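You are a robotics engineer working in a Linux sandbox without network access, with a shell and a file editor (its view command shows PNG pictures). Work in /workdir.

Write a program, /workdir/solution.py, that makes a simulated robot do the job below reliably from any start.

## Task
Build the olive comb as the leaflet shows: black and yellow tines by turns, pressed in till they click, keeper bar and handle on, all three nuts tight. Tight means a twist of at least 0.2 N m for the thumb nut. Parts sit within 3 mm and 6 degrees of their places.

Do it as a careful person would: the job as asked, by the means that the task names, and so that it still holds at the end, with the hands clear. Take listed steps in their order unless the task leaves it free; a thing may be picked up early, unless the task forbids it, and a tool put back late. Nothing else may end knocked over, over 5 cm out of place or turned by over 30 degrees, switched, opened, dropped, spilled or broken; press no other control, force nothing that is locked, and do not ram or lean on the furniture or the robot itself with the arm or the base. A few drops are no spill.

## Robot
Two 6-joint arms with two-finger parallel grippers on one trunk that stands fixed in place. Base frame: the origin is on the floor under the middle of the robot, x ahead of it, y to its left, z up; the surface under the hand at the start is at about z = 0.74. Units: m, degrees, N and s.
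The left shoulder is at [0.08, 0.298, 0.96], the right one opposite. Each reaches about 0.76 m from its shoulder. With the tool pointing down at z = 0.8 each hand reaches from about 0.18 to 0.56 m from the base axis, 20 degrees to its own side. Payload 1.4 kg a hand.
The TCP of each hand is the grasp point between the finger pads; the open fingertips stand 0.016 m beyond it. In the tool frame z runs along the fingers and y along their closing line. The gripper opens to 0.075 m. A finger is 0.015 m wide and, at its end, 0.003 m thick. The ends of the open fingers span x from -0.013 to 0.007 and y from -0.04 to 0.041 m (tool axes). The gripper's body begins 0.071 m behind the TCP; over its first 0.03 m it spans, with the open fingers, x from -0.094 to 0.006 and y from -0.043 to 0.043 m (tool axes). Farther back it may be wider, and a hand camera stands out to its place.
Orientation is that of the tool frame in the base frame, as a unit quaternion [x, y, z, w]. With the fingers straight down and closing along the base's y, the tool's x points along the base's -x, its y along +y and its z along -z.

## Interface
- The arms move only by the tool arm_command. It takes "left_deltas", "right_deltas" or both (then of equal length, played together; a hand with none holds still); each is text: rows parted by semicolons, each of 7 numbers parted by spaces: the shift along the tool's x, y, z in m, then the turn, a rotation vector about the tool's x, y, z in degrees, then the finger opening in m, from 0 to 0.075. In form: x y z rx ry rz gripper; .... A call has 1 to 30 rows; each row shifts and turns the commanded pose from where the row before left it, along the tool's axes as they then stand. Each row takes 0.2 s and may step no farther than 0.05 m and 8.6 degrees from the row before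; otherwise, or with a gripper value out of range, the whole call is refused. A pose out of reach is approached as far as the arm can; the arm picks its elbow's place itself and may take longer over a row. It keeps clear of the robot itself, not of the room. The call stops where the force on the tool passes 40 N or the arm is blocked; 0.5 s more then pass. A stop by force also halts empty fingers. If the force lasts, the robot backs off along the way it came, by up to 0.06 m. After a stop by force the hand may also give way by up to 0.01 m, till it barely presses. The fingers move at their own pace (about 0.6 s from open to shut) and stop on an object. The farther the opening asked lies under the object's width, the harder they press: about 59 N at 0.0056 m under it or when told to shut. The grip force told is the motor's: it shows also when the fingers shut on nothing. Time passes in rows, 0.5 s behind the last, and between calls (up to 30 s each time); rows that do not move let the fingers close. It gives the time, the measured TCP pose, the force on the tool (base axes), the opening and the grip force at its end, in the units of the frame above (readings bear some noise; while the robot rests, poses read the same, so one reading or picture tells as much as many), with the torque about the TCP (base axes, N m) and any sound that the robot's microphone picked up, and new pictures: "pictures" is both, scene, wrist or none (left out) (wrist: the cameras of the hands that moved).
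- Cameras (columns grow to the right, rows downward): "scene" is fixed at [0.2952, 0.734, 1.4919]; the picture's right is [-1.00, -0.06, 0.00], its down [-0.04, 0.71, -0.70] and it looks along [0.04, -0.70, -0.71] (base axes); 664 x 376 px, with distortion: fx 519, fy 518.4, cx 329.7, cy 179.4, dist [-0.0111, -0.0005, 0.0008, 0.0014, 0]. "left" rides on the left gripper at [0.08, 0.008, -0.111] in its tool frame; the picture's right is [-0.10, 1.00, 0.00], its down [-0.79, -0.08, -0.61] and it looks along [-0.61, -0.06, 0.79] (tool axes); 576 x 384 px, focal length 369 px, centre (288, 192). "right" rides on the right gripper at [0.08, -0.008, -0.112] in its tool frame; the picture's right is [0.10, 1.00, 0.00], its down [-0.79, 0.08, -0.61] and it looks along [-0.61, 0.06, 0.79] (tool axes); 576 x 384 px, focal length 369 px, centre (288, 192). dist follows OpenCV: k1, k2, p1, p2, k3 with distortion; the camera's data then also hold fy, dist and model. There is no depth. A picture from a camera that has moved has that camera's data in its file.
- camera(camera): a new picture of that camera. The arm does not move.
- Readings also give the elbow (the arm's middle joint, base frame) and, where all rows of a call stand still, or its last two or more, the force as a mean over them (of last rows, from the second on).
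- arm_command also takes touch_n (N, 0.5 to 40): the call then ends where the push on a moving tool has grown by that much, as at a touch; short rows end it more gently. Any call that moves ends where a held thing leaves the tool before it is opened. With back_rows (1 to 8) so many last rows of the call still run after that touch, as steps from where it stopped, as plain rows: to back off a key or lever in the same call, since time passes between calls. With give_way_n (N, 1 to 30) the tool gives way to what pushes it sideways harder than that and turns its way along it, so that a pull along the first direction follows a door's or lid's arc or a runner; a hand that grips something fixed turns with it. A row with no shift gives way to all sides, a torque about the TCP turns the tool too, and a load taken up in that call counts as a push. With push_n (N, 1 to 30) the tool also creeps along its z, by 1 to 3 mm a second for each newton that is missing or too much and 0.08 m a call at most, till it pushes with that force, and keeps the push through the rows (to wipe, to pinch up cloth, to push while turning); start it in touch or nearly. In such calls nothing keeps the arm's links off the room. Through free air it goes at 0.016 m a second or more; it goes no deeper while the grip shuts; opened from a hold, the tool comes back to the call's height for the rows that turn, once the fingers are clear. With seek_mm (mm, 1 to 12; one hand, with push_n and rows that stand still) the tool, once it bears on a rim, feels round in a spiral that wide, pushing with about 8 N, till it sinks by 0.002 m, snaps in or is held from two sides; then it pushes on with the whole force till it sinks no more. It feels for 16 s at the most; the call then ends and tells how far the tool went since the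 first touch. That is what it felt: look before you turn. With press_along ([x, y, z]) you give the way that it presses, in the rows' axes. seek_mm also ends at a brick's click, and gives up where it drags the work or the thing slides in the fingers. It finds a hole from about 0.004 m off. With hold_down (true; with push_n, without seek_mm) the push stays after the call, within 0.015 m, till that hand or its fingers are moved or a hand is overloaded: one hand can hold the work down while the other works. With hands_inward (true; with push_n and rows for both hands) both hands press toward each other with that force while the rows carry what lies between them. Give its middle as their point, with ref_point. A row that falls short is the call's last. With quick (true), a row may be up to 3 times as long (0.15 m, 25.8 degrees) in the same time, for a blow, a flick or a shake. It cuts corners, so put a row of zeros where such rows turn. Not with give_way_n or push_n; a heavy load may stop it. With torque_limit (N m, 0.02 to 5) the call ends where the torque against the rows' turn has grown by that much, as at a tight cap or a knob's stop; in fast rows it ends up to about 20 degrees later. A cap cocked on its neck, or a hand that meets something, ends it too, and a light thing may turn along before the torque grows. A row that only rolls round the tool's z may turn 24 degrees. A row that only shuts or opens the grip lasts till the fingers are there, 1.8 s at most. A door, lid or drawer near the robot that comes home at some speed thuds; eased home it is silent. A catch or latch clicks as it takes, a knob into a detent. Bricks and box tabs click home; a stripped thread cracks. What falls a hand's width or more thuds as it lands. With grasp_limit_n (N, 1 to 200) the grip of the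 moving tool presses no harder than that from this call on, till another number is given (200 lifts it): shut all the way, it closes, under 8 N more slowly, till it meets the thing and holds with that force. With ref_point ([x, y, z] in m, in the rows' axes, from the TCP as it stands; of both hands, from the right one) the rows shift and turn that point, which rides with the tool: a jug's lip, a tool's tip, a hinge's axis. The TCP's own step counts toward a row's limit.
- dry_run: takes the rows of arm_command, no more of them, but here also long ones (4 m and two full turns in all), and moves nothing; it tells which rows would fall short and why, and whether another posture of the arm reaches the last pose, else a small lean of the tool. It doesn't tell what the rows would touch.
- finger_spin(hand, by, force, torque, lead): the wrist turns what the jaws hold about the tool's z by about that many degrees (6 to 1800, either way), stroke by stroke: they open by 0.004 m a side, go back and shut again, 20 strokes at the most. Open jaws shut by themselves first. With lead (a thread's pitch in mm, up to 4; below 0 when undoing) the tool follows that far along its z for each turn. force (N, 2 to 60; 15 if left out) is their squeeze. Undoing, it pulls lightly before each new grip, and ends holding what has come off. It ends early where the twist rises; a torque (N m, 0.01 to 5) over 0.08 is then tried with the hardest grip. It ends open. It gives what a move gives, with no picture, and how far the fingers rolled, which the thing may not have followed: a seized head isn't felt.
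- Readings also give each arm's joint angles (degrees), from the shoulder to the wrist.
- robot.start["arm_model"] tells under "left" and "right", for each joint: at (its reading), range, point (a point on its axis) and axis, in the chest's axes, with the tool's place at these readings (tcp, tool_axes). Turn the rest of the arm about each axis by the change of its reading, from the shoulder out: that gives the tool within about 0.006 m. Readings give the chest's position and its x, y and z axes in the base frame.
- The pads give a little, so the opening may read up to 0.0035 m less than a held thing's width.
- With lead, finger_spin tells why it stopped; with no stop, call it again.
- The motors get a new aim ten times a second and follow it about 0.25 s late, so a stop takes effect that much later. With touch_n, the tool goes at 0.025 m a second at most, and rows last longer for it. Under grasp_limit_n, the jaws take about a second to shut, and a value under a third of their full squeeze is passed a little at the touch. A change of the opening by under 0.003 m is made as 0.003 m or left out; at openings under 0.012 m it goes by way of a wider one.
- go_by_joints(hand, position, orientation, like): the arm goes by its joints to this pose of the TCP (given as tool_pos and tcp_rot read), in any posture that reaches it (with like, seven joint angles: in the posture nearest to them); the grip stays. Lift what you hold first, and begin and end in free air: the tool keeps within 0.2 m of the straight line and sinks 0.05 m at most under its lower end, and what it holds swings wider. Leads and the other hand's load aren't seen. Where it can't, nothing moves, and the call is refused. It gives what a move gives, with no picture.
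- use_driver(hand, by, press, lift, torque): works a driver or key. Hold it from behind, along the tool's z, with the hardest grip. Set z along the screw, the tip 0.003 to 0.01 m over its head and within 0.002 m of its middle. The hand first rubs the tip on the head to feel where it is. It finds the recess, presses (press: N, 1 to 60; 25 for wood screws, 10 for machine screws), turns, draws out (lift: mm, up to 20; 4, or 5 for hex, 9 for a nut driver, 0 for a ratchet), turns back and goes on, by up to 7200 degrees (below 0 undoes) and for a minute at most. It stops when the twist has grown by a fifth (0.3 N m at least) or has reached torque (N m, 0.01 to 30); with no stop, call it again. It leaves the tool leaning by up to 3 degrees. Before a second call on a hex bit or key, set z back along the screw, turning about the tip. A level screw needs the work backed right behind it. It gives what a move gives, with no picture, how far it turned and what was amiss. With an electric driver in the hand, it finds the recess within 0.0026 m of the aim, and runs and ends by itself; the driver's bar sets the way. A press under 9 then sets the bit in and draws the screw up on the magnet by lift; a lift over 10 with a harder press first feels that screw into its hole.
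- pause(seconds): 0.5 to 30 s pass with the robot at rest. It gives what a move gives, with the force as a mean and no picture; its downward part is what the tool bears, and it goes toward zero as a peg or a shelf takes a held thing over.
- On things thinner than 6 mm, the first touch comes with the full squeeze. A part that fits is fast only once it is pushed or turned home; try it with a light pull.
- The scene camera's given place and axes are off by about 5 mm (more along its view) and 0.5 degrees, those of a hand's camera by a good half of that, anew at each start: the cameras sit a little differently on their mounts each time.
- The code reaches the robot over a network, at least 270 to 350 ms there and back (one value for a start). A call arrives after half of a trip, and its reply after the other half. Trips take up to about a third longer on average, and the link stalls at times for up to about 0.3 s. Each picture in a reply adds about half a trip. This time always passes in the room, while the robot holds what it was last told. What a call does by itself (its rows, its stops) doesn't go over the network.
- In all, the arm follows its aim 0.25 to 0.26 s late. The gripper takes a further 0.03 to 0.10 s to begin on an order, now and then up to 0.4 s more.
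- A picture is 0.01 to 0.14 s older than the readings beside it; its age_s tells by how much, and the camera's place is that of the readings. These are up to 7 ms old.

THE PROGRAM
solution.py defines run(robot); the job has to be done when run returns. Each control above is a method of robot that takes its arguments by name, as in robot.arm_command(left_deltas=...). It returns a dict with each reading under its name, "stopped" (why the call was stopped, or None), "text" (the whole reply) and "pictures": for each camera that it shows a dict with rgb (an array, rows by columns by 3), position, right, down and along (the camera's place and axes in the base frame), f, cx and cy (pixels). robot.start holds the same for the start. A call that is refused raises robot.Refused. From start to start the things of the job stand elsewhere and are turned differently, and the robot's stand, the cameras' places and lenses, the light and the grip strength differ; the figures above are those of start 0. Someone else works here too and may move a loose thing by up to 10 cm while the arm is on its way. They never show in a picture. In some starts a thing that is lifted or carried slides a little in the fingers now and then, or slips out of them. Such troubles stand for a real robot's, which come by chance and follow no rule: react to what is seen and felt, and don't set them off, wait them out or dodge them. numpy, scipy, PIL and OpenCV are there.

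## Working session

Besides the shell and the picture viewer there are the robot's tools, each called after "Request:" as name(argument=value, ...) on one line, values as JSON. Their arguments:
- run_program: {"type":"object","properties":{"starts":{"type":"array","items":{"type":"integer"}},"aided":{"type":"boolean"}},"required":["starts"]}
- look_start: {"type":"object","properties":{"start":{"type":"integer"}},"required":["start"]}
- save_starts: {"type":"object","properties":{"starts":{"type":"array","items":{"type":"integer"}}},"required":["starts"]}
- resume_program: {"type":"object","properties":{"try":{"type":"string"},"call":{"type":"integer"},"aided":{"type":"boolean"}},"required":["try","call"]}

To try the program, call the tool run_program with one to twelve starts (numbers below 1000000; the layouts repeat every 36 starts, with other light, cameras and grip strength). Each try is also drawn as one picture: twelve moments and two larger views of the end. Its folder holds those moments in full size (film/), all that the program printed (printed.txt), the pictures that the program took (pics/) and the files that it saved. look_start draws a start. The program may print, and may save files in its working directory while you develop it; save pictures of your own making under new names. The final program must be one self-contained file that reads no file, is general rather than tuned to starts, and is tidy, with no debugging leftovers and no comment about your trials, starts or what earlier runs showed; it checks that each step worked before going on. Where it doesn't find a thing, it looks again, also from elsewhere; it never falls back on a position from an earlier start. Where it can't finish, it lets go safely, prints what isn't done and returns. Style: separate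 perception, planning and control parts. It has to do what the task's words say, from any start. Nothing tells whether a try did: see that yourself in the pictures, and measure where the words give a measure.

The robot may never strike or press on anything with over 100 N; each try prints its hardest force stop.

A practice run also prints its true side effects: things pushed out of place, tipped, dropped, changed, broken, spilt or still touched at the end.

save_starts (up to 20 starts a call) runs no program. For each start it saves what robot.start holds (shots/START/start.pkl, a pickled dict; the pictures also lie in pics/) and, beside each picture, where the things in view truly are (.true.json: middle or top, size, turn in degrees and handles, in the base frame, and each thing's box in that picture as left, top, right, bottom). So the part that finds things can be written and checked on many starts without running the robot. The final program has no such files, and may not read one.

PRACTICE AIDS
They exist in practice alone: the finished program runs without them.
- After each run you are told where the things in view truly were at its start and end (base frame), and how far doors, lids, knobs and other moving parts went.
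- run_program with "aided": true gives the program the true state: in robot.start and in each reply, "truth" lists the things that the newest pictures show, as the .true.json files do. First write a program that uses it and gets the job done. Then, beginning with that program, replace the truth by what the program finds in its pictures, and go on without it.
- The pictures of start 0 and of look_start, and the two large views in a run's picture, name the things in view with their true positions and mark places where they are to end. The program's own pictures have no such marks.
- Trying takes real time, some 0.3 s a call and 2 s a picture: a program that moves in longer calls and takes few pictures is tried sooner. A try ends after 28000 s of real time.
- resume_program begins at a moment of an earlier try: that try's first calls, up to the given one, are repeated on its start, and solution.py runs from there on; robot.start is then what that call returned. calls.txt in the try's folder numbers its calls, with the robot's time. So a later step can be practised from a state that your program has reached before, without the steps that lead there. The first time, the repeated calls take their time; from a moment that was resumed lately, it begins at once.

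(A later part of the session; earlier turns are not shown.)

```bash
cd /workdir; cat src/g_job.py
```

```text
# =============================================================================================
# Job: looking for things
# =============================================================================================

SEARCH_SPOTS = np.array(level([(0.3, -0.28), (0.5, -0.45), (0.5, -0.12), (0.3, 0.28), (0.5, 0.4),
                               (0.5, 0.12), (0.3, 0), (0.68, -0.25), (0.3, -0.55)], TABLE_Z))
BACK_OF_TABLE = np.array(level([(0.8, -0.15), (0.8, 0.2)], TABLE_Z + 0.1))


class Lookout:
    """Moves the cameras to find things."""

    def __init__(self, world, arms):
        self.world, self.arms = world, arms

    def survey(self, start):
        """Find all things, and what the cameras and the arms' readings are off by."""
        world, arms = self.world, self.arms
        world.start_over()
        for side in SIDES:
            over_table = shift(0.35, ARM_BASE[side][1, 3], 0.97) @ leaning(0, 0)
            arms.travel(side, over_table, alone=False)
            world.mount[side] = fit_mount(side, [(arms.view(side), world.gap[side])])
            arms.park(side)
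        for name in ("head", "bar", "handle", "rack", *NUTS):
            world.put(name, np.eye(4))
        for colour, slots in RACK_SLOTS.items():
            for tine, slot in zip((t for t in TINES if TINES[t] == colour), slots):
                world.put(tine, slot, spread(0.2, 0.1, 0.5, 0), "rack")
        scenes = [arms.view("scene"), arms.view("scene", start)]
        world.put("head", [*candidates(world, scenes, "head", WORK_AREA), on_table(0.4, 0, 0)][0])
        find_leaflet(world, scenes)
        self.find("head", scenes, "right")
        self.calibrate("right", "head", (50, -50))
        right = self.overviews(SEARCH_SPOTS[:3])
        for name in (*NUTS, "handle", "bar"):
            self.find(name, scenes[:1] + right, "right")
        left = self.overviews(SEARCH_SPOTS[3:5])
        self.find("rack", scenes[:1] + left, "left")
        self.calibrate("left", "rack", (50, -50))
        self.link_arms()
        if not find_leaflet(world, scenes):
            find_leaflet(world, self.overviews(BACK_OF_TABLE))
        find_table(world, scenes[:1] + right + left)

    def overviews(self, spots):
        return list(filter(None, [self.view_of(spot, 0.42) for spot in spots]))

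    def calibrate(self, side, name, rolls):
        """Look at a thing from several sides, which shows what the arm's readings are off by."""
        for roll in rolls:
            self.spot(side, name, self.world.pose(name), 0.3, roll * DEG)

    def link_arms(self):
        """Let the arms look at the head by turns, which ties together what the two of them see."""
        world, head = self.world, self.world.pose("head")
        view = self.view_of(head[:3, 3], 0.3, "left")
        if not (view and recognise(world, view, "head", head, unmoved=True)):
            raise Lost("head")
        self.calibrate("left", "head", [-50])
        view = self.view_of(head[:3, 3], 0.3, "right")
        if not (view and track(world, view, "head")):
            raise Lost("head")

    def view_of(self, point, distance, side=None, roll=0.0):
        """A view of a point from a hand's camera, or None."""
        side = side or next(filter(self.world.held, SIDES), nearer_side(point))
        tool = viewpoint(self.world, side, point, distance, roll)
        if tool is None:
            return None
        self.arms.travel(side, tool)
        return self.arms.view(side)

    def spot(self, side, name, middle, distance, roll=0.0):
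        """A view towards a pose in which a thing was made out, or None."""
        world, view = self.world, self.view_of(middle[:3, 3], distance, side, roll)
        if view and (track(world, view, name) or recognise(world, view, name, world.pose(name))):
            return view
        return None

    def searching_views(self, first):
        yield first
        self.arms.park_idle()
        yield [self.arms.view("scene")]
        for spot in SEARCH_SPOTS:
            yield [self.view_of(spot, 0.4, roll=25 * DEG)]

    def find(self, name, first, side=None):
        """Search for a thing in some first views and then all over, and make sure from near."""
        for views in self.searching_views(first):
            for place in candidates(self.world, filter(None, views), name, WORK_AREA)[:2]:
                near = self.view_of(place[:3, 3], 0.32, side)
                if near and recognise(self.world, near, name, place):
                    return
        raise Lost(name)

    def find_again(self, name, side=None):
        world, before = self.world, self.world.pose(name)
        view = self.view_of(before[:3, 3], 0.36, side)
        if not (view and (recognise(world, view, name, before) or track(world, view, name))):
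            self.find(name, [view], side)

    def review(self, side, point):
        """Make sure that no loose part has been moved from round about a point."""
        view = self.view_of(point, 0.33, side)
        for name in self.world.loose_parts() if view else ():
            if track(self.world, view, name) is False:
                raise Lost(name)

    def glance(self, side, name):
        """Look at a thing, and at what the hand holds, from where the hand is.

        Tells whether the thing showed well.
        """
        view = self.arms.view(side)
        if self.world.held(side):
            track(self.world, view, self.world.held(side))
        before = self.world.pose(name)
        seen = track(self.world, view, name)
        if not seen and stretch(self.world.joints[side]) > 0.1:
            seen = recognise(self.world, view, name, before, unmoved=True) or seen
        if seen is False or displacement(name, before, self.world.pose(name)) > 14 * MM:
            raise Lost(name)
        return seen

    def make_sure(self, side, name):
        """Glance at a thing; if that leaves doubt, look at it from a better place."""
        before = self.world.pose(name)
        if not self.glance(side, name):
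            self.find_again(name, side)
            if displacement(name, before, self.world.pose(name)) > 14 * MM:
                raise Lost(name)

    def sits(self, side, step):
        """Whether a part shows on its seat."""
        for roll in (0, 50 * DEG, -50 * DEG):
            view = self.spot(side, "head", self.world.pose(step.name), 0.24, roll)
            height = view and height_over_seat(self.world, view, step.name, step.seat)
            if height is not None and height < 3 * MM:
                return True
        return False


# =============================================================================================
# Job: handling things
# =============================================================================================

CARRY_Z = TABLE_Z + 15 * MM
POISED_Z = TABLE_Z + 36 * MM     # open fingers are just above the things that lie on the table
HOVER = 5 * MM
FEELING = [shift(radius * MM * np.cos(2.4 * i), radius * MM * np.sin(2.4 * i))
           for i, radius in enumerate([0, 0, 0, *np.linspace(0.8, 2.6, 9)])]
STIRRING = [shift(radius * MM * np.cos(4.5 * radius), radius * MM * np.sin(4.5 * radius))
            for radius in 4 * np.sqrt(np.linspace(0, 1, 30))]
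LIGHT_PUSH = 4


class Hands:
    """Takes things, one at a time, and puts them where they should go."""

    def __init__(self, world, arms, lookout):
        self.world, self.arms, self.lookout = world, arms, lookout
        self.side, self.grip, self.origin = "left", None, None
        self.intent = np.eye(4)     # the tool pose that the last move was for

    @property
    def load(self):
        return self.world.held(self.side)

    @property
    def leading_point(self):
        """The point of the load that has to find its seat, in the tool's frame."""
        return (self.world.place[self.load] @ shift(y=HANDLE_HOLE * (self.load == "handle")))[:3, 3]

    def reach_for(self, side, name, hold, opening, back, alone=True):
        """Bring the open fingers round a thing, guided by the hand's camera."""
        world, arms, base = self.world, self.arms, self.world.parent[name] or name

        def tool():
            return world.pose(name) @ hold

        self.intent = tool()
        least = TABLE_Z if length(arms.miss(side, world.pose(name))) < 50 * MM else TRAVEL_Z
        arms.travel(side, stand_off(world, side, tool(), back), least, alone)
        self.lookout.make_sure(side, base)
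        self.side, arms.opening[side] = side, opening
        if base == name:
            arms.travel(side, raised(world, side, tool(), POISED_Z), TABLE_Z, alone)
            self.lookout.glance(side, name)
            arms.settle(side, raised(world, side, tool(), POISED_Z), 3 * MM)
        arms.travel(side, tool(), TABLE_Z, alone)
        if base not in ("head", *NUTS):     # these show badly from so near
            self.lookout.glance(side, base)
        if length(arms.miss(side, tool()) * [1, 1, 0.7]) > 7 * MM:
            raise Lost(base)
        arms.settle(side, tool(), 1.2 * MM)

    def take(self, name, choice):
        """Grip a thing as planned."""
        world, arms, grips = self.world, self.arms, GRIPS[name]
        side, grip, turned = SIDES[choice[0]], choice[1], grips.turns[choice[2]]
        hold, width, base = grips.tools[grip, 0], grips.widths[grip], world.parent[name] or name
        self.reach_for(side, name, turned @ hold, width + TAKING, 70 * MM)
        arms.set_fingers(side, 0)
        world.jostle(base, TOUCHED)
        if abs(world.gap[side] - width + MM) > 3 * MM:
            arms.set_fingers(side, width + TAKING)
            raise Lost(base)
        self.grip, self.origin = grip, (world.parent[name], world.place[name])
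        world.put(name, world.pose(name) @ turned)
        world.clasp(name, side, hold, GRIPPED)

    def best_turn(self, place, rise):
        """Of the turns that leave the load alike, the one that suits the hand at a place."""
        costs = costs_at(self.world, self.load, place, LEAVING, rise)
        choice = cheapest(costs[SIDES.index(self.side), self.grip])
        if not choice:
            raise Trouble(f"the place of the {self.load} is out of reach")
        return GRIPS[self.load].turns[choice]

    def set_down(self, place):
        """Lay the load on the table."""
        tool = place @ self.best_turn(place, 0.0) @ inverse(self.world.place[self.load])
        self.arms.travel(self.side, shift(z=HOVER) @ tool, CARRY_Z)
        self.arms.glide(self.side, shift(z=-MM) @ tool, 6 * MM, free=False)
        self.let_go(None, place)

    def insert(self, base, seat, rise, enough):
        """Let the load down onto its seat on another thing, feeling round till it sinks enough."""
        world, arms, side, name = self.world, self.arms, self.side, self.load
        seat = seat @ self.best_turn(world.pose(base) @ seat, rise)

        def tool(height):
            return shift(z=height) @ world.pose(base) @ seat @ inverse(world.place[name])

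        def sink(aside):
            """Lower the load till it meets something; returns how far above its seat that is."""
            for height in [*np.arange(rise - 10 * MM, 8 * MM, -22 * MM), -MM]:
                if arms.miss(side, tool(0))[2] > height:
                    arms.glide(side, aside @ tool(height), 6 * MM, free=False)
                if arms.miss(side, tool(0))[2] > height + 5 * MM:
                    break
            return arms.miss(side, tool(0))[2]

        self.intent = tool(0)
        for count, aside in enumerate(FEELING):
            if count % 4 == 0:
                offsets = (25 * MM, 45 * MM) if name == "bar" else (55 * MM, 0)
                arms.travel(side, stand_off(world, side, tool(rise + HOVER), *offsets), CARRY_Z)
                self.lookout.make_sure(side, base)
                arms.travel(side, tool(rise + HOVER), CARRY_Z)
                arms.settle(side, tool(rise + HOVER), 2 * MM, self.leading_point)
            self.lookout.glance(side, base)
            arms.settle(side, aside @ tool(rise + HOVER), 0.8 * MM, self.leading_point)
            above = sink(aside)
            if above > enough and name == "handle":
                arms.bear_down(side, STIRRING @ tool(above), world.pose(side)[:3, 3], LIGHT_PUSH)
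                world.jostle(base, 2 * TOUCHED)
                above = sink(aside)
            if above < enough:
                return
            world.jostle(base, TOUCHED / 2)
            arms.glide(side, aside @ tool(rise + HOVER))
        raise Trouble(f"the {name} does not go onto its seat")

    def let_go(self, base, place):
        """Open the fingers, and note where the load now is."""
        world, name = self.world, self.load
        world.put(name, place, SEATED if base else np.zeros(6), base)
        world.jostle(base or name, TOUCHED if base else NUDGED)
        self.arms.set_fingers(self.side, GRIPS[name].widths[self.grip] + LEAVING)

    def put_back(self):
        base, place = self.origin
        if base:
            self.insert(base, place, TINE_PEG, 5 * MM)
            self.let_go(base, place)
        else:
            self.set_down(place)

    def move(self, name, place):
        """Take a thing to another place on the table."""
        choice = plan_grip(self.world, name, place)
        if not choice:
            raise Trouble(f"the {name} cannot be moved")
        self.lookout.review(SIDES[choice[0]], place[:3, 3])
        self.take(name, choice)
        self.set_down(place)
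        self.lookout.find_again(name, self.side)

    def slide(self, name, side, hold, opening, way):
        """Touch a thing, and take it along the table."""
        world, arms = self.world, self.arms
        self.reach_for(side, name, shift(z=HOVER) @ hold, opening, 50 * MM)
        start = world.pose(name)
        tools = between(start, way @ start, np.linspace(-0.35, 1.2, 20).clip(0, 1)) @ hold
        push = LIGHT_PUSH * (name in NUTS) * ramp(np.arange(len(tools)), -1, 2)
        arms.glide(side, tools[0], free=False)
        arms.bear_down(side, tools, start[:3, 3], push)
        arms.glide(side, shift(z=HOVER) @ tools[-1])
        world.place[name] = way @ start
        world.jostle(name, NUDGED)
        self.lookout.find_again(name, side)

    def bring_within_reach(self, name):
        """If no hand can grip a loose part well, slide it, or take away what lies before it."""
        for reserve in (AMPLE, SCANT, SCANT, SCANT):
            if can_take(self.world, name, reserve):
                break
            if sliding := plan_slide(self.world, name, reserve):
                self.slide(name, *sliding)
            elif reserve == SCANT and (clearing := plan_clearing(self.world, name)):
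                self.move(*clearing)


# =============================================================================================
# Job: turning a nut
# =============================================================================================

THREAD = 6.5 * MM       # a nut rests on its stud this far above its seat, till it is turned
SNUG = 0.15             # N m by which the twist grows when a nut has come down
LOOSE, TIGHT = 0.19, 0.35       # N m as they are read, which is with the wrist's friction
WRING = 30 * DEG
WRINGS = 4              # in the first ones, much of the twist is mere rubbing
HOLD_DOWN = 8           # N with which the fingertips keep the clamped part down
EASING_IN = np.array([1 / 3, 2 / 3, 1, 1])
ASTRIDE = 14 * MM       # fingers this wide apart rest on the bar on both sides of a stud


class NutRunner:
    """Runs a nut down its stud, stroke by stroke, and tightens it."""

    def __init__(self, hands, step):
        self.world, self.arms, self.hands, self.step = hands.world, hands.arms, hands, step
        self.side = self.hold = self.span = self.post = self.steadying = None
        self.twists = []        # what the nut has borne since it became snug

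    @property
    def nut(self):
        return self.world.pose(self.step.name)

    @property
    def height(self):
        return self.world.place[self.step.name][2, 3] - self.step.seat[2, 3]

    def tools(self, angles):
        return np.array([self.nut @ turn(z=-angle) @ self.hold for angle in angles])

    def bear(self, angles, forces, **options):
        return self.arms.bear_down(self.side, self.tools(angles), self.nut[:3, 3], forces, **options)

    @contextlib.contextmanager
    def steadied(self):
        """Choose the hand that is to turn, and have the other hold an end of the comb meanwhile.

        It holds the nut there, too lightly to undo it, or else it presses on the bar.
        """
        world, arms, plan = self.world, self.arms, plan_post(self.world, self.step)
        if not plan:
            raise Trouble(f"the head cannot be held for the {self.step.name}")
        self.side, other, hold = plan[0], OTHER[plan[0]], inverse(world.pose("head")) @ plan[1]
        self.hands.reach_for(other, "head", hold, NUT_WIDTH + TAKING, 70 * MM)
        arms.set_fingers(other, ASTRIDE, 25)
        on_bar = world.gap[other] < ASTRIDE + 5 * MM
        self.post = shift(z=-HOVER * on_bar) @ world.pose("head") @ hold
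        self.steadying = 12 if on_bar else LIGHT_PUSH
        try:
            yield
        finally:
            if not on_bar:
                arms.set_fingers(other, NUT_WIDTH + LEAVING)

    def aim(self):
        """Keep the comb down with one hand, and put the other's open fingers round the nut."""
        arms, name, other = self.arms, self.step.name, OTHER[self.side]
        arms.bear_down(other, [self.post] * 4, self.post[:3, 3], self.steadying * EASING_IN)
        if length(arms.miss(other, self.post)) > 14 * MM:
            raise Lost("head")
        plan = plan_stroke(self.world, self.step, self.side, self.post)
        if not plan:
            raise Trouble(f"the {name} cannot be turned where it is")
        self.hold, self.span = plan
        self.hands.reach_for(self.side, name, self.hold, NUT_WIDTH + LEAVING, 55 * MM, alone=False)

    def grip(self, squeeze):
        self.arms.set_fingers(self.side, 0, squeeze)
        if abs(self.world.gap[self.side] - NUT_WIDTH + MM) > 3 * MM:
            self.arms.set_fingers(self.side, NUT_WIDTH + LEAVING)
            raise Lost("head")

    def angle(self):
        return -yaw_of(inverse(self.nut) @ self.world.pose(self.side) @ inverse(self.hold))

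    def release(self, drift, start=0.0):
        """Let go of the nut, and note how far it has gone down and the head may have turned."""
        world, name = self.world, self.step.name
        sunk = min(PITCH * (self.angle() - start) / (2 * np.pi), self.height)
        self.arms.set_fingers(self.side, NUT_WIDTH + LEAVING)
        world.place[name] = shift(z=-sunk) @ world.place[name]
        world.loosen_about("head", self.nut, spread(1.5, 0, 0, drift))

    def stroke(self):
        """Grip the nut, turn it and let it go. Tells whether it became snug."""
        self.grip(FULL_GRIP if self.height < 1.4 * PITCH else 15)
        free = self.bear(np.arange(self.span, DEG, -15 * DEG)[::-1], 0, torque_limit=SNUG)
        snug = "torque" in (self.arms.reply["stopped"] or "")
        self.release(0.6 if free else 3)
        if not free and not snug:
            raise Trouble(f"the {self.side} arm was stopped as it turned the {self.step.name}")
        return snug

    def run_down(self):
        turned = 0.0
        for strokes in itertools.count():
            if strokes % 4 == 0:
                self.aim()
            else:
                self.roll(self.span, 0)
            if self.stroke():
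                return
            turned += self.span
            if turned / (2 * np.pi) > 1.6 * THREAD / PITCH:
                raise Trouble(f"the {self.step.name} does not take the thread")

    def roll(self, start, end):
        """Turn the open fingers round the nut."""
        angles = np.linspace(start, end, round(abs(end - start) / (15 * DEG)) + 1)[1:]
        if len(angles):
            path = self.world.joints_for(self.side, self.tools(angles))[0]
            self.arms.follow(self.side, path, quick=True)

    def wring(self):
        """Turn the snug nut on with the hardest grip. Returns the twist that it bears.

        The fingertips press the clamped part down, so that the nut does not rub on it.
        """
        self.aim()
        start = max(np.arange(0, self.span - WRING + DEG, 15 * DEG),
                    key=lambda angle: abs((turn(z=-angle - 5 * DEG) @ self.hold)[0, 1]))
        self.roll(0, start)
        self.arms.set_fingers(self.side, NUT_WIDTH + 2 * MM)
        self.hold = shift(z=-4 * MM) @ self.hold
        self.bear([start] * 4, HOLD_DOWN * EASING_IN)
        self.grip(FULL_GRIP)
        twists = []
        for angle in np.linspace(start, start + WRING, 7)[1:]:
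            self.bear([angle] * 2, HOLD_DOWN)
            twists.append(self.arms.twist(self.side, self.nut[:3, 3]))
        self.bear([self.angle() - DEG] * 3, np.linspace(HOLD_DOWN, 0, 3))
        self.release(4, start)
        return sorted(twists)[-2]

    def tighten(self):
        with self.steadied():
            for _ in range(WRINGS + 5):
                if len(self.twists) >= WRINGS and max(self.twists[-2:]) >= TIGHT:
                    return
                if not self.twists:
                    self.run_down()
                twist = self.wring()
                self.twists = [*self.twists, twist] if twist > LOOSE else []
        raise Trouble(f"the {self.step.name} does not get tight")


# =============================================================================================
# Job: the steps
# =============================================================================================

SURVEYS, TRIES = 3, 12


class Job:
    def __init__(self, robot):
        self.start = robot.start
        self.world = World(robot.start["pictures"]["scene"])
        self.arms = Arms(robot, self.world)
        self.lookout = Lookout(self.world, self.arms)
        self.hands = Hands(self.world, self.arms, self.lookout)
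        self.steps, self.runners = [], {}
        self.arranged = 0       # the number of next steps for which the things are well placed

    def build(self):
        self.look_round()
        while self.steps:
            self.persist(self.steps[0])
            self.steps.pop(0)

    def look_round(self):
        for _ in range(SURVEYS):
            try:
                self.lookout.survey(self.start)
                self.steps = leaflet_steps(self.world)
                return
            except Trouble as new:
                trouble = new
        raise trouble

    def persist(self, step):
        """Do a step; after trouble, set right what can be set right and go on with it."""
        trouble = None
        for _ in range(TRIES):
            try:
                if isinstance(trouble, Lost):
                    self.lookout.find_again(trouble.name)
                elif trouble:
                    self.stand_back()
                    for name in ("head", *self.world.loose_parts()):
                        self.lookout.find_again(name)
                return self.do(step)
            except Trouble as new:
                trouble, self.arranged = new, 0
                self.world.mishaps.append(self.hands.intent)
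        raise trouble

    def arrange(self):
        for name in self.world.loose_parts():
            self.hands.bring_within_reach(name)
        moves, served = plan_arrangement(self.world, self.steps)
        for name, place in moves:
            self.hands.move(name, place)
        self.arranged = served

    def do(self, step):
        if self.arranged <= 0 and not self.hands.load:
            self.arrange()
        if self.world.parent[step.name] != "head":
            self.fit(step)
        if step.name in NUTS:
            self.runners.setdefault(step, NutRunner(self.hands, step)).tighten()
            self.arranged = 0       # the head has crept while the nut was turned
        if step.name not in TINES and not self.lookout.sits(self.hands.side, step):
            raise Trouble(f"the {step.name} does not sit on its seat")
        self.arranged -= 1

    def fit(self, step):
        world, arms, hands, name = self.world, self.arms, self.hands, step.name
        if hands.load not in (None, name):
            hands.put_back()
        if not hands.load:
            choice = plan_grip(world, name, world.pose("head") @ step.seat, step.rise)
            if not choice:
                raise Trouble(f"the {name} or its seat is out of reach")
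            hands.take(name, choice)
        clicks = arms.clicks
        hands.insert("head", step.seat, step.rise, step.enough)
        for force in (22, 29, 36) if name in TINES else ():
            if arms.clicks == clicks:
                arms.press(hands.side, world.pose(name)[:3, 3], force)
        if name in TINES and arms.clicks == clicks:
            raise Trouble(f"the {name} does not click")
        hands.let_go("head", shift(z=THREAD * (name in NUTS)) @ step.seat)

    def stand_back(self):
        """Put back what is held, and take the empty hands clear."""
        with contextlib.suppress(Trouble):
            if self.hands.load:
                self.hands.put_back()
        self.arms.park_idle()

    def withdraw(self):
        """Stand back; what cannot be put back is laid down where it is."""
        self.stand_back()
        with contextlib.suppress(Trouble):
            if self.hands.load:
                self.arms.touch_down(self.hands.side)
                self.hands.let_go(None, self.world.pose(self.hands.load))
        self.arms.park_idle()


def run(robot):
    job = Job(robot)
    try:
        job.build()
    except (Trouble, robot.Refused) as trouble:
        undone = ", ".join(dict.fromkeys(step.name for step in job.steps)) or "the whole comb"
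        print(f"Stopped because {trouble}. Not done: {undone}.")
    job.withdraw()
```

```bash
cd /workdir; cat src/c_perception.py
```

```text
# =============================================================================================
# Perception: pictures
# =============================================================================================

def ramp(values, low, high):
    return np.clip((values - low) / (high - low), 0, 1)


def sample(image, pixels):
    """The image at a two-dimensional array of pixel places."""
    pixels = pixels.astype(np.float32)
    return cv2.remap(image, pixels[..., 0], pixels[..., 1], cv2.INTER_LINEAR,
                     borderMode=cv2.BORDER_REPLICATE)


class View:
    """One picture, with a map for each look, and masks of what the camera's own hand hides and of
    what hand and load cover."""

    def __init__(self, camera, picture):
        self.camera = camera
        self.focal = np.array([picture["f"], picture.get("fy", picture["f"])])
        self.centre = np.array([picture["cx"], picture["cy"]]) - 0.5
        rgb = np.asarray(picture["rgb"], np.float32)
        if picture.get("dist") is not None:
            lens = np.c_[np.diag([*self.focal, 1])[:, :2], [*self.centre, 1]]
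            rgb = cv2.undistort(rgb, lens, np.asarray(picture["dist"], float))
        self.rgb = cv2.GaussianBlur(rgb, (0, 0), 0.6)
        self.hidden, self.covered = np.zeros((2, *rgb.shape[:2]), np.uint8)
        self.eye = self.colour = self.maps = None

    def pixels(self, points):
        """Where points, given in the camera's frame, show."""
        return points[..., :2] / np.maximum(points[..., 2:], 1e-3) * self.focal + self.centre

    def lookup(self, image, pixels, outside=0):
        """The image at the nearest pixels, and `outside` near and beyond its rim."""
        size = np.array(image.shape[1::-1])
        inside = ((pixels > 2) & (pixels < size - 3)).all(-1)
        index = np.clip(pixels + 0.5, 0, size - 1).astype(int)
        return np.where(inside, image[index[..., 1], index[..., 0]], outside)

    def shows(self, pixels):
        return self.lookup(self.hidden, pixels, 1) == 0

    def paint(self, mask, polygon):
        cv2.fillPoly(mask, [self.pixels(polygon).clip(-5000, 5000).round().astype(np.int32)], 1)

    def hide_fingers(self, mount, gap):
        finger = np.vstack([[0.006, 0.033, -0.075], FINGER_OUTLINE, [-0.075, 0.002, -0.065]])
        slides = np.array(rectangle(0.007, -0.2, -0.05, 0.05, -0.062))
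        for polygon in (*((finger + [0, gap / 2, 0]) * [1, s, 1] for s in (1, -1)), slides):
            self.paint(self.hidden, apply(inverse(mount), polygon))
        self.hidden = cv2.dilate(self.hidden, np.ones((7, 7), np.uint8))
        self.covered |= self.hidden

    def cover(self, shape, in_camera):
        for solid in shape.solids:
            corners = apply(in_camera, solid.corners)
            rim = cv2.convexHull(self.pixels(corners).astype(np.float32), returnPoints=False)
            self.paint(self.covered, corners[rim.ravel()])

    def classify(self, eye):
        """Balance the colours on the table's top, and work out the map of each look."""
        self.eye = eye
        spots = np.array(grid(np.arange(0.3, 0.75, 0.01), np.arange(-0.55, 0.45, 0.01), [TABLE_Z]))
        pixels = self.pixels(apply(inverse(eye), spots))
        pixels = pixels[self.shows(pixels)].astype(int)
        seen = self.rgb[pixels[:, 1], pixels[:, 0]]
        if len(seen) < 100:
            seen = self.rgb[::6, ::6].reshape(-1, 3)
        pale = (seen.max(1) > 85) & (seen.max(1) < 248) & (seen.min(1) > 0.5 * seen.max(1))
        self.colour = self.rgb / np.maximum(np.median(seen[pale] if pale.any() else seen, 0), 1)
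        red, green, blue = cv2.split(self.colour)
        total, top = red + green + blue + 0.15, self.colour.max(2)
        redness, yellowness = (red - green) / total, (green - blue) / total
        greenness = (green - np.maximum(red, 0.7 * red + 0.3 * blue)) / np.minimum(total, 1.8)
        glare = ramp(self.rgb[..., 1], 170, 225)      # washes colours out
        self.maps = {
            ORANGE: ramp(redness, 0.08, 0.28),
            GREEN: ramp(greenness, 0.03 - 0.01 * glare, 0.14 - 0.08 * glare),
            YELLOW: ramp(yellowness, 0.14, 0.3) * ramp(redness, 0.2, 0.12),
            BLACK: ramp(top, 0.75, 0.3),
            METAL: ramp(-yellowness, 0.01, 0.04) * ramp(top, 0.6, 0.85),
            WOOD: ramp(redness + yellowness, 0.02, 0.12) * ramp(redness, 0.22, 0.14),
            REDDISH: ramp(redness, 0.03, 0.11),
            BRIGHT: ramp(blue, 0, 2),
            DARK: ramp(top, 1.5, 0),
            CREASE: total / 3,
        }

    def shows_table(self, spots):
        """For those of these spots that are in view, whether they have the table's colour."""
        pixels = self.pixels(apply(inverse(self.eye), spots))
        colours = sample(self.colour, pixels[None])[0][self.shows(pixels)]
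        return colours.min(1) > np.maximum(0.6, 0.86 * colours.max(1))

    def find_edges(self, pixels, normals, looks, reach):
        """How far along its normal each expected edge shows, and whether it does at all."""
        steps = np.arange(-reach.max() - 2, reach.max() + 2.01, 0.5)
        lines = pixels[:, None] + normals[:, None] * steps[:, None]
        profile = np.zeros(lines.shape[:2])
        for look in np.unique(looks):
            profile[looks == look] = sample(self.maps[look], lines[looks == look])
        fall = -7 * gaussian_filter1d(profile, 2, axis=1, order=1, mode="nearest")
        fall[looks == CREASE] = abs(fall[looks == CREASE])
        fall *= ((fall >= np.roll(fall, 1, 1)) & (fall > np.roll(fall, -1, 1))
                 & (abs(steps) <= reach[:, None]) & self.shows(lines))
        best = (fall / (1 + (steps / reach[:, None])**2)).argmax(1)
        found = fall[np.arange(len(best)), best] > 0.15

        fine = np.arange(-2.5, 2.51, 0.25)
        places = steps[best][:, None] + fine
        colours = sample(self.colour, pixels[:, None] + normals[:, None] * places[..., None])
        contrast = colours[:, -3:].mean(1) - colours[:, :3].mean(1)
        slope = np.clip(np.diff((colours * contrast[:, None]).sum(2), axis=1), 0, None)**2 + 1e-12
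        return (slope * (places[:, 1:] - 0.125)).sum(1) / slope.sum(1), found

    def colour_score(self, probes, poses):
        """How well the colours agree with a thing's probes, for each of its possible poses."""
        in_camera = (inverse(self.eye) @ poses).astype(np.float32)
        score = np.zeros(len(poses))
        for points, look, weight in probes:
            pixels = self.pixels(apply(in_camera, points.astype(np.float32)))
            doubt = 0.3 if weight > 0 else 0.1
            image = np.where(self.covered, doubt, self.maps[look])
            score += weight * self.lookup(image, pixels, doubt).mean(1)
        return score / sum(weight for _, _, weight in probes if weight > 0)


def fit_mount(side, shots):
    """The camera's pose on its hand, from the outline of the fingers in (view, gap) pairs."""
    counts = [14, 8, 3, 5, 14]
    piece = np.repeat(np.arange(len(counts)), counts)
    share = np.concatenate([(np.arange(n) + 1.5) / (n + 2) for n in counts])[:, None]
    greys = [view.rgb.mean(2) for view, _ in shots]

    def outline(error, view, gap):
        to_camera = inverse(CAMERA_MOUNT[side] @ nudge(error))
        pixels, normals = [], []
        for s in (1, -1):
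            corners = view.pixels(apply(to_camera, (FINGER_OUTLINE + [0, gap / 2, 0]) * [1, s, 1]))
            along = np.diff(corners, axis=0)[piece]
            pixels.append(corners[piece] + share * along)
            normals.append(s * unit(along[:, ::-1] * [-1, 1]))
        return np.vstack(pixels), np.vstack(normals)

    def contrast(error):
        total = 0.0
        for (view, gap), grey in zip(shots, greys):
            pixels, normals = outline(error, view, gap)
            inside, outside = sample(grey, np.array([pixels - 3 * normals, pixels + 3 * normals]))
            total += np.clip(outside - inside, -50, 50).sum()
        return total

    across = np.arange(-7, 7.1, 1.0)
    error = max((np.r_[np.array(offset) * MM, 0, 0, 0]
                 for offset in grid(across, across, range(-9, 10, 3))), key=contrast)
    prior = np.diag(1 / np.array([4 * MM] * 3 + [0.25 * DEG] * 3)**2)
    for reach in (6, 5, 4, 3, 3, 3):
        steps = np.arange(-reach, reach + 0.01, 0.25)
        stiffness, pull = prior.copy(), -prior @ error
        for (view, gap), grey in zip(shots, greys):
            pixels, normals = outline(error, view, gap)
            rise = np.diff(sample(grey, pixels[:, None] + normals[:, None] * steps[:, None]))
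            crest = np.clip(rise - rise.max(1, keepdims=True) / 2, 0, None) + 1e-9
            miss = crest @ (steps[1:] - 0.125) / crest.sum(1)
            weight = (rise.max(1) > 3) / (1 + (4 * miss / reach)**2)**2
            slopes = np.array([((outline(error + step, view, gap)[0] - pixels) * normals).sum(1)
                               for step in np.eye(6) * 1e-5]) / 1e-5
            stiffness += (slopes * weight) @ slopes.T
            pull += (slopes * weight) @ miss
        error = error + np.linalg.solve(stiffness, pull)
    return CAMERA_MOUNT[side] @ nudge(error)


# =============================================================================================
# Perception: what is where
# =============================================================================================

def spread(across, up, tilt, yaw):
    """Standard deviations of a pose, given in millimetres and degrees."""
    return np.array([across * MM, across * MM, up * MM, tilt * DEG, tilt * DEG, yaw * DEG])


# What an arm's readings may be off by: its base, its joints' zeros, what is added to these as the
# arm stretches, its sag, its tool, a rest that holds only near the present posture, and the play in
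# its first joint.
BASE, ZEROS, STRETCH, SAG, TOOL, LOCAL, PLAY = (
    slice(*ends) for ends in itertools.pairwise((0, 6, 12, 18, 20, 26, 32, 33)))
ARM_SPREAD = np.r_[spread(12, 6, 1, 0.3), np.array([0.5, 1, 1, 3.5, 2.5, 3]) * DEG,
                   np.array([1.2, 0.8, 1, 0.8, 0.3, 0.3]) * DEG, [0.1 * DEG] * 2,
                   spread(1.5, 1.5, 0.3, 0.3), spread(0.7, 0.7, 0.15, 0.15), 0.09 * DEG]
BACKLASH = 0.08 * DEG


@dataclass
class Edges:
    """Expected edge points, each in the frame of the thing that owns it."""
    owners: np.ndarray
    points: np.ndarray
    outward: np.ndarray
    looks: np.ndarray
    slack: np.ndarray           # pixels by which the true edge may differ from its drawing


@dataclass
class Match:
    """How many of a thing's edge points were in view, and how many of them showed."""
    expected: int = 0
    shown: int = 0

    def __add__(self, other):
        return Match(self.expected + other.expected, self.shown + other.shown)

    @property
    def share(self):
        return self.shown / max(self.expected, 1)


class World:
    """A Kalman filter over the poses of the things and the errors of arms and cameras.

    A thing's pose counts from its parent: a hand, another thing, or None for the room.
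    """

    def __init__(self, scene_picture):
        axes = [scene_picture[key] for key in ("right", "down", "along")]
        self.scene_as_told = from_axes(axes, scene_picture["position"])
        self.mount = dict(CAMERA_MOUNT)
        self.joints, self.gap, self.block = {}, {}, {}
        self.table = None       # two corners of what is known to be table
        self.mishaps = []       # tool poses that did not work out
        size = 0
        for name in (*SIDES, "scene", *SHAPES):
            self.block[name] = size + np.arange(len(ARM_SPREAD) if name in SIDES else 6)
            size += len(self.block[name])
        self.covariance = np.zeros((size, size))
        self.start_over()

    def start_over(self):
        self.parent, self.place = {}, {}
        self.errors = {side: np.zeros(len(ARM_SPREAD)) for side in SIDES}
        self.covariance *= 0
        for side in SIDES:
            self.loosen(side, ARM_SPREAD)
        self.put("scene", self.scene_as_told, spread(5, 10, 0.5, 0.5))

    def fork(self):
        """A copy to try things on."""
        return copy.deepcopy(self)

    def adopt(self, other):
        self.__dict__.update(other.fork().__dict__)

    # ---- things

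    def things(self):
        return [name for name in SHAPES if name in self.place]

    def loose_parts(self):
        """The parts that lie about, and have still to go onto the head."""
        return [name for name in self.things()
                if self.parent[name] is None and name not in ("head", "rack", "leaflet")]

    def family(self, name):
        """The thing, or hand, and all that rides on it."""
        riders = [other for other in self.things() if self.parent[other] == name]
        return [name] + [member for rider in riders for member in self.family(rider)]

    def put(self, name, place, deviations=np.zeros(6), parent=None):
        self.parent[name], self.place[name] = parent, place
        self.covariance[self.block[name]] = self.covariance[:, self.block[name]] = 0
        self.loosen(name, deviations)

    def loosen(self, name, deviations):
        block = self.block[name]
        self.covariance[block, block] += deviations**2

    def loosen_about(self, name, frame, deviations):
        """Allow for shifts along, and turns about, the axes of a frame in the room."""
        slopes = np.linalg.solve(frame_twists(self.pose(name)), frame_twists(frame)) * deviations
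        self.covariance[np.ix_(self.block[name], self.block[name])] += slopes @ slopes.T

    def jostle(self, name, deviations):
        """Allow for shifts and turns of a thing on the table."""
        self.loosen_about(name, shift(*self.pose(name)[:3, 3]),
                          deviations * [1, 1, 1, 1, 1, name not in NUTS])

    def clasp(self, name, side, hold, deviations):
        """Let a thing ride in a hand, whose pads centre it and square it to their faces."""
        off = self.relative(name, side) @ hold
        in_hand = shift(off[0, 3], 0, off[2, 3]) @ turn(y=rotation_vector(off)[1]) @ inverse(hold)
        self.put(name, in_hand, parent=side)
        self.loosen_about(name, self.pose(side), deviations)

    def held(self, side):
        """The thing in a hand, or None."""
        return next((name for name in self.things() if self.parent[name] == side), None)

    def forget(self, name):
        for member in self.family(name):
            self.place.pop(member, None)
            self.parent.pop(member, None)

    def pose(self, name):
        """The pose of a thing, or of a hand's tool, in the room."""
        if name is None:
            return np.eye(4)
        if name in SIDES:
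            return self.arm_frames(name, self.joints[name])[-1]
        return self.pose(self.parent[name]) @ self.place[name]

    def relative(self, name, frame):
        return inverse(self.pose(frame)) @ self.pose(name)

    def shape(self, name):
        return hand_shape(round(self.gap[name] / MM)) if name in SIDES else SHAPES[name]
< truncated lines 319-373 >
        out[:, self.block[name]] = np.hstack([
            frame_twists(ARM_BASE[name] @ shift(*self.errors[name][:3])), hinges,
            hinges * stretch(self.joints[name]), hinges[:, 1:3] * sag_loads(self.joints[name]),
            tool, tool, hinges[:, :1]])
        return out

    def correct(self, change):
        for side in SIDES:
            self.errors[side] = self.errors[side] + change[self.block[side]]
        for name in self.place:
            self.place[name] = self.place[name] @ nudge(change[self.block[name]])

    def expected_edges(self, view, names):
        """The edge points of these things that nothing hides from the view."""
        eye = self.eye(view.camera)
        spacing = (2.5 if view.camera == "scene" else 4) / view.focal[0]
        parts = []
        for name in names:
            frame, shape = self.pose(name), SHAPES[name]
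            points, outward, edges = shape.outline((inverse(frame) @ eye)[:3, 3], spacing)
            parts.append((np.full(len(points), name), points, outward, shape.looks[edges],
                          shape.is_loop[edges], apply(frame, points), outward @ frame[:3, :3].T))
        columns = [np.concatenate(column) for column in zip(*parts)]
        keep = view.shows(view.pixels(apply(inverse(eye), columns[5])))
        owners, points, outward, looks, is_loop, spots, ways = (c[keep] for c in columns)
        keep = np.ones(len(spots), bool)
        distance = length(spots - eye[:3, 3])
        bodies = [(name, inverse(self.pose(name))) for name in (*self.things(), *SIDES)
                  if name != view.camera]
        for pixels in (0.3, 2.5):
            aside = pixels * distance / view.focal[0]
            beside = spots + ways * aside[:, None]
            for name, to_body in bodies:
                share, look = self.shape(name).cast((to_body @ eye)[:3, 3], apply(to_body, beside))
                allowed = np.where(is_loop & (owners == name), 5 * MM + 2 * aside, MM + aside)
                keep &= (1 - share) * distance < allowed
                dark_on_dark = (looks == BLACK) & (name in SIDES)
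                keep &= np.isinf(share) | ~((look == looks) | dark_on_dark)
        slack = np.where(looks == GREEN, NUT_LOBES, 0.15 * MM) * view.focal[0] / distance
        return Edges(owners[keep], points[keep], outward[keep], looks[keep], slack[keep])

    def project(self, view, edges):
        """The edges' pixels and normals, and how the state moves them along these normals."""
        eye = self.eye(view.camera)
        spots, ways = np.zeros_like(edges.points), np.zeros_like(edges.points)
        groups = [(str(name), edges.owners == name) for name in np.unique(edges.owners)]
        for name, own in groups:
            frame = self.pose(name)
            spots[own] = apply(frame, edges.points[own])
            ways[own] = edges.outward[own] @ frame[:3, :3].T
        seen = apply(inverse(eye), spots)
        normals = unit((ways @ eye[:3, :3])[:, :2])
        pulls = np.c_[normals, -(normals * seen[:, :2]).sum(1) / seen[:, 2]]
        pulls = (pulls * view.focal[0] / seen[:, 2:]) @ eye[:3, :3].T
        wrenches = np.c_[pulls, np.cross(spots, pulls)]
        slopes, of_camera = np.zeros((len(spots), len(self.covariance))), self.twists(view.camera)
        for name, own in groups:
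            slopes[own] = wrenches[own] @ (self.twists(name) - of_camera)
        return view.pixels(seen), normals, slopes

    def absorb(self, slopes, misses, weights, so_far):
        """One step of the iterated update. Returns the whole change and the covariance after it."""
        weighted = slopes.T * weights
        after = np.linalg.solve(np.eye(len(so_far)) + self.covariance @ (weighted @ slopes),
                                self.covariance)
        total = after @ (weighted @ (misses + slopes @ so_far))
        self.correct(total - so_far)
        return total, (after + after.T) / 2

    def fit(self, view, names, like=None):
        """Update the state from the edges of these things. Returns a Match for each of them.

        With `like`, another world, the search for the edges begins where that one has them.
        """
        matches = {name: Match() for name in names}
        change = np.zeros(len(self.covariance))
        edges = (like or self).expected_edges(view, names)
        if len(edges.points) < 8:
            return matches
        if like:
            goal = like.project(view, edges)[0]
            for _ in range(3):
                pixels, normals, slopes = self.project(view, edges)
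                change, _ = self.absorb(slopes, ((goal - pixels) * normals).sum(1),
                                        np.full(len(goal), 0.3 / len(goal)), change)
        pixels, normals, slopes = self.project(view, edges)
        doubt = np.sqrt(((slopes @ self.covariance) * slopes).sum(1).clip(0))
        widest = np.clip(3 * doubt, 3, 6 if view.camera == "scene" else 22)
        for stage, share in enumerate((1, 0.7, 0.4, 0.22, 0.1, 0)):
            if stage == 3:
                edges, old = self.expected_edges(view, names), edges
                if len(edges.points) < 8:
                    return matches
                of_thing = {name: widest[old.owners == name].max(initial=3) for name in names}
                widest = np.array([of_thing[name] for name in edges.owners])
                pixels, normals, slopes = self.project(view, edges)
            reach = 1.8 + 1.5 * edges.slack + (widest - 2) * share
            offsets, found = view.find_edges(pixels, normals, edges.looks, reach)
            found &= (reach < 9) | ~np.isin(edges.looks, (CREASE, DARK))    # these come in rows
            goal = pixels + normals * offsets[:, None]
            for softness in (0.7, 0.4, 0.3):
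                misses = ((goal - pixels) * normals).sum(1)
                weights = found / (1 + (misses / (softness * reach))**2)**2 / (0.6 * reach)**2
                change, after = self.absorb(slopes, misses, weights, change)
                pixels, normals, slopes = self.project(view, edges)
        self.covariance = after
        shown = found & (abs(((goal - pixels) * normals).sum(1)) < 1.4 + edges.slack)
        for name in names:
            own = edges.owners == name
            matches[name] = Match(int(own.sum()), int(shown[own].sum()))
        return matches


# =============================================================================================
# Perception: finding things
# =============================================================================================

WORK_AREA = ((0.15, 0.9), (-0.8, 0.65))
JUST_FOUND = spread(40, 0.1, 0.02, 15)
NUDGED = spread(8, 0, 0, 4)
TOUCHED = spread(1.5, 0, 0, 0.6)
SEATED = spread(0.3, 0.2, 0.3, 0)
GRIPPED = np.array([0.7 * MM, 0.2 * MM, 0.7 * MM, 0.3 * DEG, 0.8 * DEG, 0.3 * DEG])
SLID = np.array([4 * MM, 0, 4 * MM, 0, 8 * DEG, 0])


def probes_of(world, name):
    """The colour probes of a thing and its riders, in the thing's frame."""
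    return [(apply(world.relative(member, name), points), look, weight)
            for member in world.family(name) for points, look, weight in SHAPES[member].probes]


def likely_poses(world, view, name, area, count):
    """The poses on the table, within an area, at which the colours speak for the thing."""
    probes = probes_of(world, name)
    (points, look, _), lying = probes[0], LYING[name]
    step = 4 * MM if name in TINES else 8 * MM
    middle = apply(lying, points).mean(0)
    xs, ys = (np.arange(*span, step) for span in area)
    spots = np.array(grid(xs, ys, [TABLE_Z + middle[2]]))
    widened = cv2.dilate(np.maximum(view.maps[look], 0.45 * view.covered), np.ones((5, 5)))
    strength = view.lookup(widened, view.pixels(apply(inverse(view.eye), spots)))
    if "bar" in world.family(name)[1:]:     # the bar hides the head's middle
        strength = cv2.dilate(strength.reshape(len(xs), -1), np.ones((9, 9))).ravel()
    order = np.argsort(-strength)[:2500]
    spots = spots[order[strength[order] > 0.4]]
    if not len(spots):
        return []
    yaw_step = (360 if name in NUTS else 6) * DEG
    about_middle = shift(-middle[0], -middle[1]) @ lying

    def score(places):
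        return view.colour_score(probes, on_table(*places.T) @ about_middle)

    places = np.array([(x, y, yaw) for x, y, _ in spots for yaw in np.arange(0, 6.28, yaw_step)])
    scores = score(places)
    steps = np.array(grid(*[np.linspace(-1, 1, 5)] * 3)) * [step, step, yaw_step % (2 * np.pi)]
    found = []
    while len(found) < count and scores.max() > 0.25:
        best = places[scores.argmax()]
        scores[(length(places[:, :2] - best[:2]) < 25 * MM)
               & (abs(wrap(places[:, 2] - best[2])) < 30 * DEG)] = -1
        for scale in (1, 0.4):
            near = score(best + scale * steps)
            best = best + scale * steps[near >= near.max() - 0.01].mean(0)
        found.append((near.max(), on_table(*best) @ about_middle))
    return sorted(found, key=lambda item: -item[0])


def fitted(world, view, name, rounds, trial=None):
    """A fork of the world with a thing and its riders fitted to the view, and how they match."""
    for _ in range(rounds):
        like, trial = trial, world.fork()
        match = sum(trial.fit(view, trial.family(name), like).values(), Match())
    return trial, match


def is_sound(name, match):
    return match.share > 0.6 and match.shown >= (10 if name in (*NUTS, *TINES) else 30)


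def displacement(name, before, after):
    """How far a thing's corners have moved between two poses, at most."""
    return length(apply(after - before, SHAPES[name].corners)).max()


def miscount(world, view):
    """By how far along its row of holes the bar is mistaken, to judge by where the row ends."""
    row = np.array([shift(x) for x in np.linspace(*2 * SOCKET_X[[0, -1]], 2 * len(SOCKET_X) - 1)])
    spots = np.array(level([(0, -3.5), (0, 3.5), (0, -9), (0, 9), (-10, 0), (10, 0)], 12)) * MM
    pixels = view.pixels(apply(inverse(world.eye(view.camera)) @ world.pose("bar") @ row, spots))
    light = sample(view.colour.max(2), pixels) + 0.01
    hole = ramp(light[:, :2].mean(1) / np.median(light[:, 2:], 1), 0.9, 0.6)
    signs = (hole - 0.5) * view.shows(pixels).all(1)
    doubt = 0.15 * (SOCKET_X != 0) + 5 * abs(SOCKET_X)
    return SOCKET_X[np.argmax(np.convolve(signs, np.ones(len(SOCKET_X)), "valid") - doubt)]


def accept(world, trial, view, name):
    world.adopt(trial)
    if name == "bar" and world.parent[name] is None:
        world.place[name] = world.place[name] @ shift(miscount(world, view))


def track(world, view, name):
    """Bring a thing's pose up to date, also if it was nudged or has slid in the fingers.

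    Tells whether it shows about where it should, or None if the view leaves that open.
    """
    trial, match = fitted(world, view, name, 2)
    if match.share < 0.85:
        loose, parent = world.fork(), world.parent[name]
        if parent in SIDES:
            loose.loosen_about(name, world.pose(parent), SLID)
        else:
            loose.jostle(name, NUDGED)
        other, better = fitted(loose, view, name, 3)
        if better.share > match.share + 0.12 and better.shown > match.shown + 8:
            trial, match = other, better
    if is_sound(name, match):
        accept(world, trial, view, name)
        return True
    return False if match.expected >= 20 and match.share < 0.3 else None


def height_over_seat(world, view, name, seat):
    """How far above its seat on the head a part shows, or None if it does not show there."""
    loose, points = world.fork(), SHAPES[name].corners
    loose.put(name, seat, SEATED + spread(0, 4, 0 if name in NUTS else 1, 0), "head")
    if name == "handle":        # it can swivel a little about its stud
        loose.loosen_about(name, loose.pose(name) @ shift(y=HANDLE_HOLE), spread(0, 0, 0, 2))
        points = np.array([[0, HANDLE_HOLE, HANDLE_STUD.seat]])
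    trial, match = fitted(loose, view, name, 3)
    return apply(trial.place[name] - seat, points)[:, 2].max() if is_sound(name, match) else None


def is_taken(world, name, place):
    """Whether what shows at a place is another nut, which is known already."""
    return name in NUTS and any(length(place[:2, 3] - world.pose(nut)[:2, 3]) < 22 * MM
                                for nut in NUTS if nut != name and nut in world.place)


def candidates(world, views, name, area):
    """Likely poses of a thing on the table, the best first."""
    found = [item for view in views
             for item in likely_poses(world, view, name, area, 5 if name in NUTS else 3)]
    return [place for score, place in sorted(found, key=lambda item: -item[0])
            if score > (0.7 if name in NUTS else 0.5) and not is_taken(world, name, place)]


def recognise(world, view, name, near, unmoved=False):
    """Search the view for a thing that lies on the table somewhere near a pose.

    If it is known to be unmoved, the place where it shows tells what the arm is off by.
    """
    fits = []
    area = near[:2, 3:] + np.array([-1, 1]) * (45 * MM if unmoved else 140 * MM)
    for place in [near, *candidates(world, [view], name, area)]:
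        trial = world.fork()
        trial.put(name, place)
        trial.jostle(name, JUST_FOUND)
        trial, match = fitted(trial, view, name, 3)
        if is_sound(name, match) and not is_taken(trial, name, trial.pose(name)):
            fits.append((match.shown / (match.expected + 10) - displacement(name, near, place) / 2,
                         trial))
    if not fits:
        return False
    best = max(fits, key=lambda item: item[0])[1]
    if unmoved:
        best, match = fitted(world, view, name, 1, best)
        if not is_sound(name, match):
            return False
    accept(world, best, view, name)
    return True


def find_leaflet(world, views):
    """Note the leaflet, which faces the robot from behind the head, to keep clear of it."""
    world.put("leaflet", np.eye(4))
    area = ((world.pose("head")[0, 3], 1.1), WORK_AREA[1])
    found = [(score, place) for view in views
             for score, place in likely_poses(world, view, "leaflet", area, 5)
             if score > 0.4 and place[0, 1] > 0.7]
    world.forget("leaflet")
    if found:
        world.put("leaflet", max(found, key=lambda item: item[0])[1])
    return bool(found)


def find_table(world, views):
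    """Note how far the table reaches for sure: under all things, and beside them if it shows."""
    under = np.vstack([apply(world.pose(name), SHAPES[name].corners) for name in world.things()])
    world.table = (under[:, :2].min(0), under[:, :2].max(0))
    for corner, outward in zip(world.table, (-1, 1)):
        strip = np.array(grid(world.table[0][0] + np.arange(0.02, 0.25, 0.01),
                              corner[1] + outward * np.arange(0.1, 0.15, 0.01), [TABLE_Z]))
        bare = np.concatenate([view.shows_table(strip) for view in views])
        if len(bare) > 30 and bare.mean() > 0.75:
            corner[1] += outward * 0.11
```

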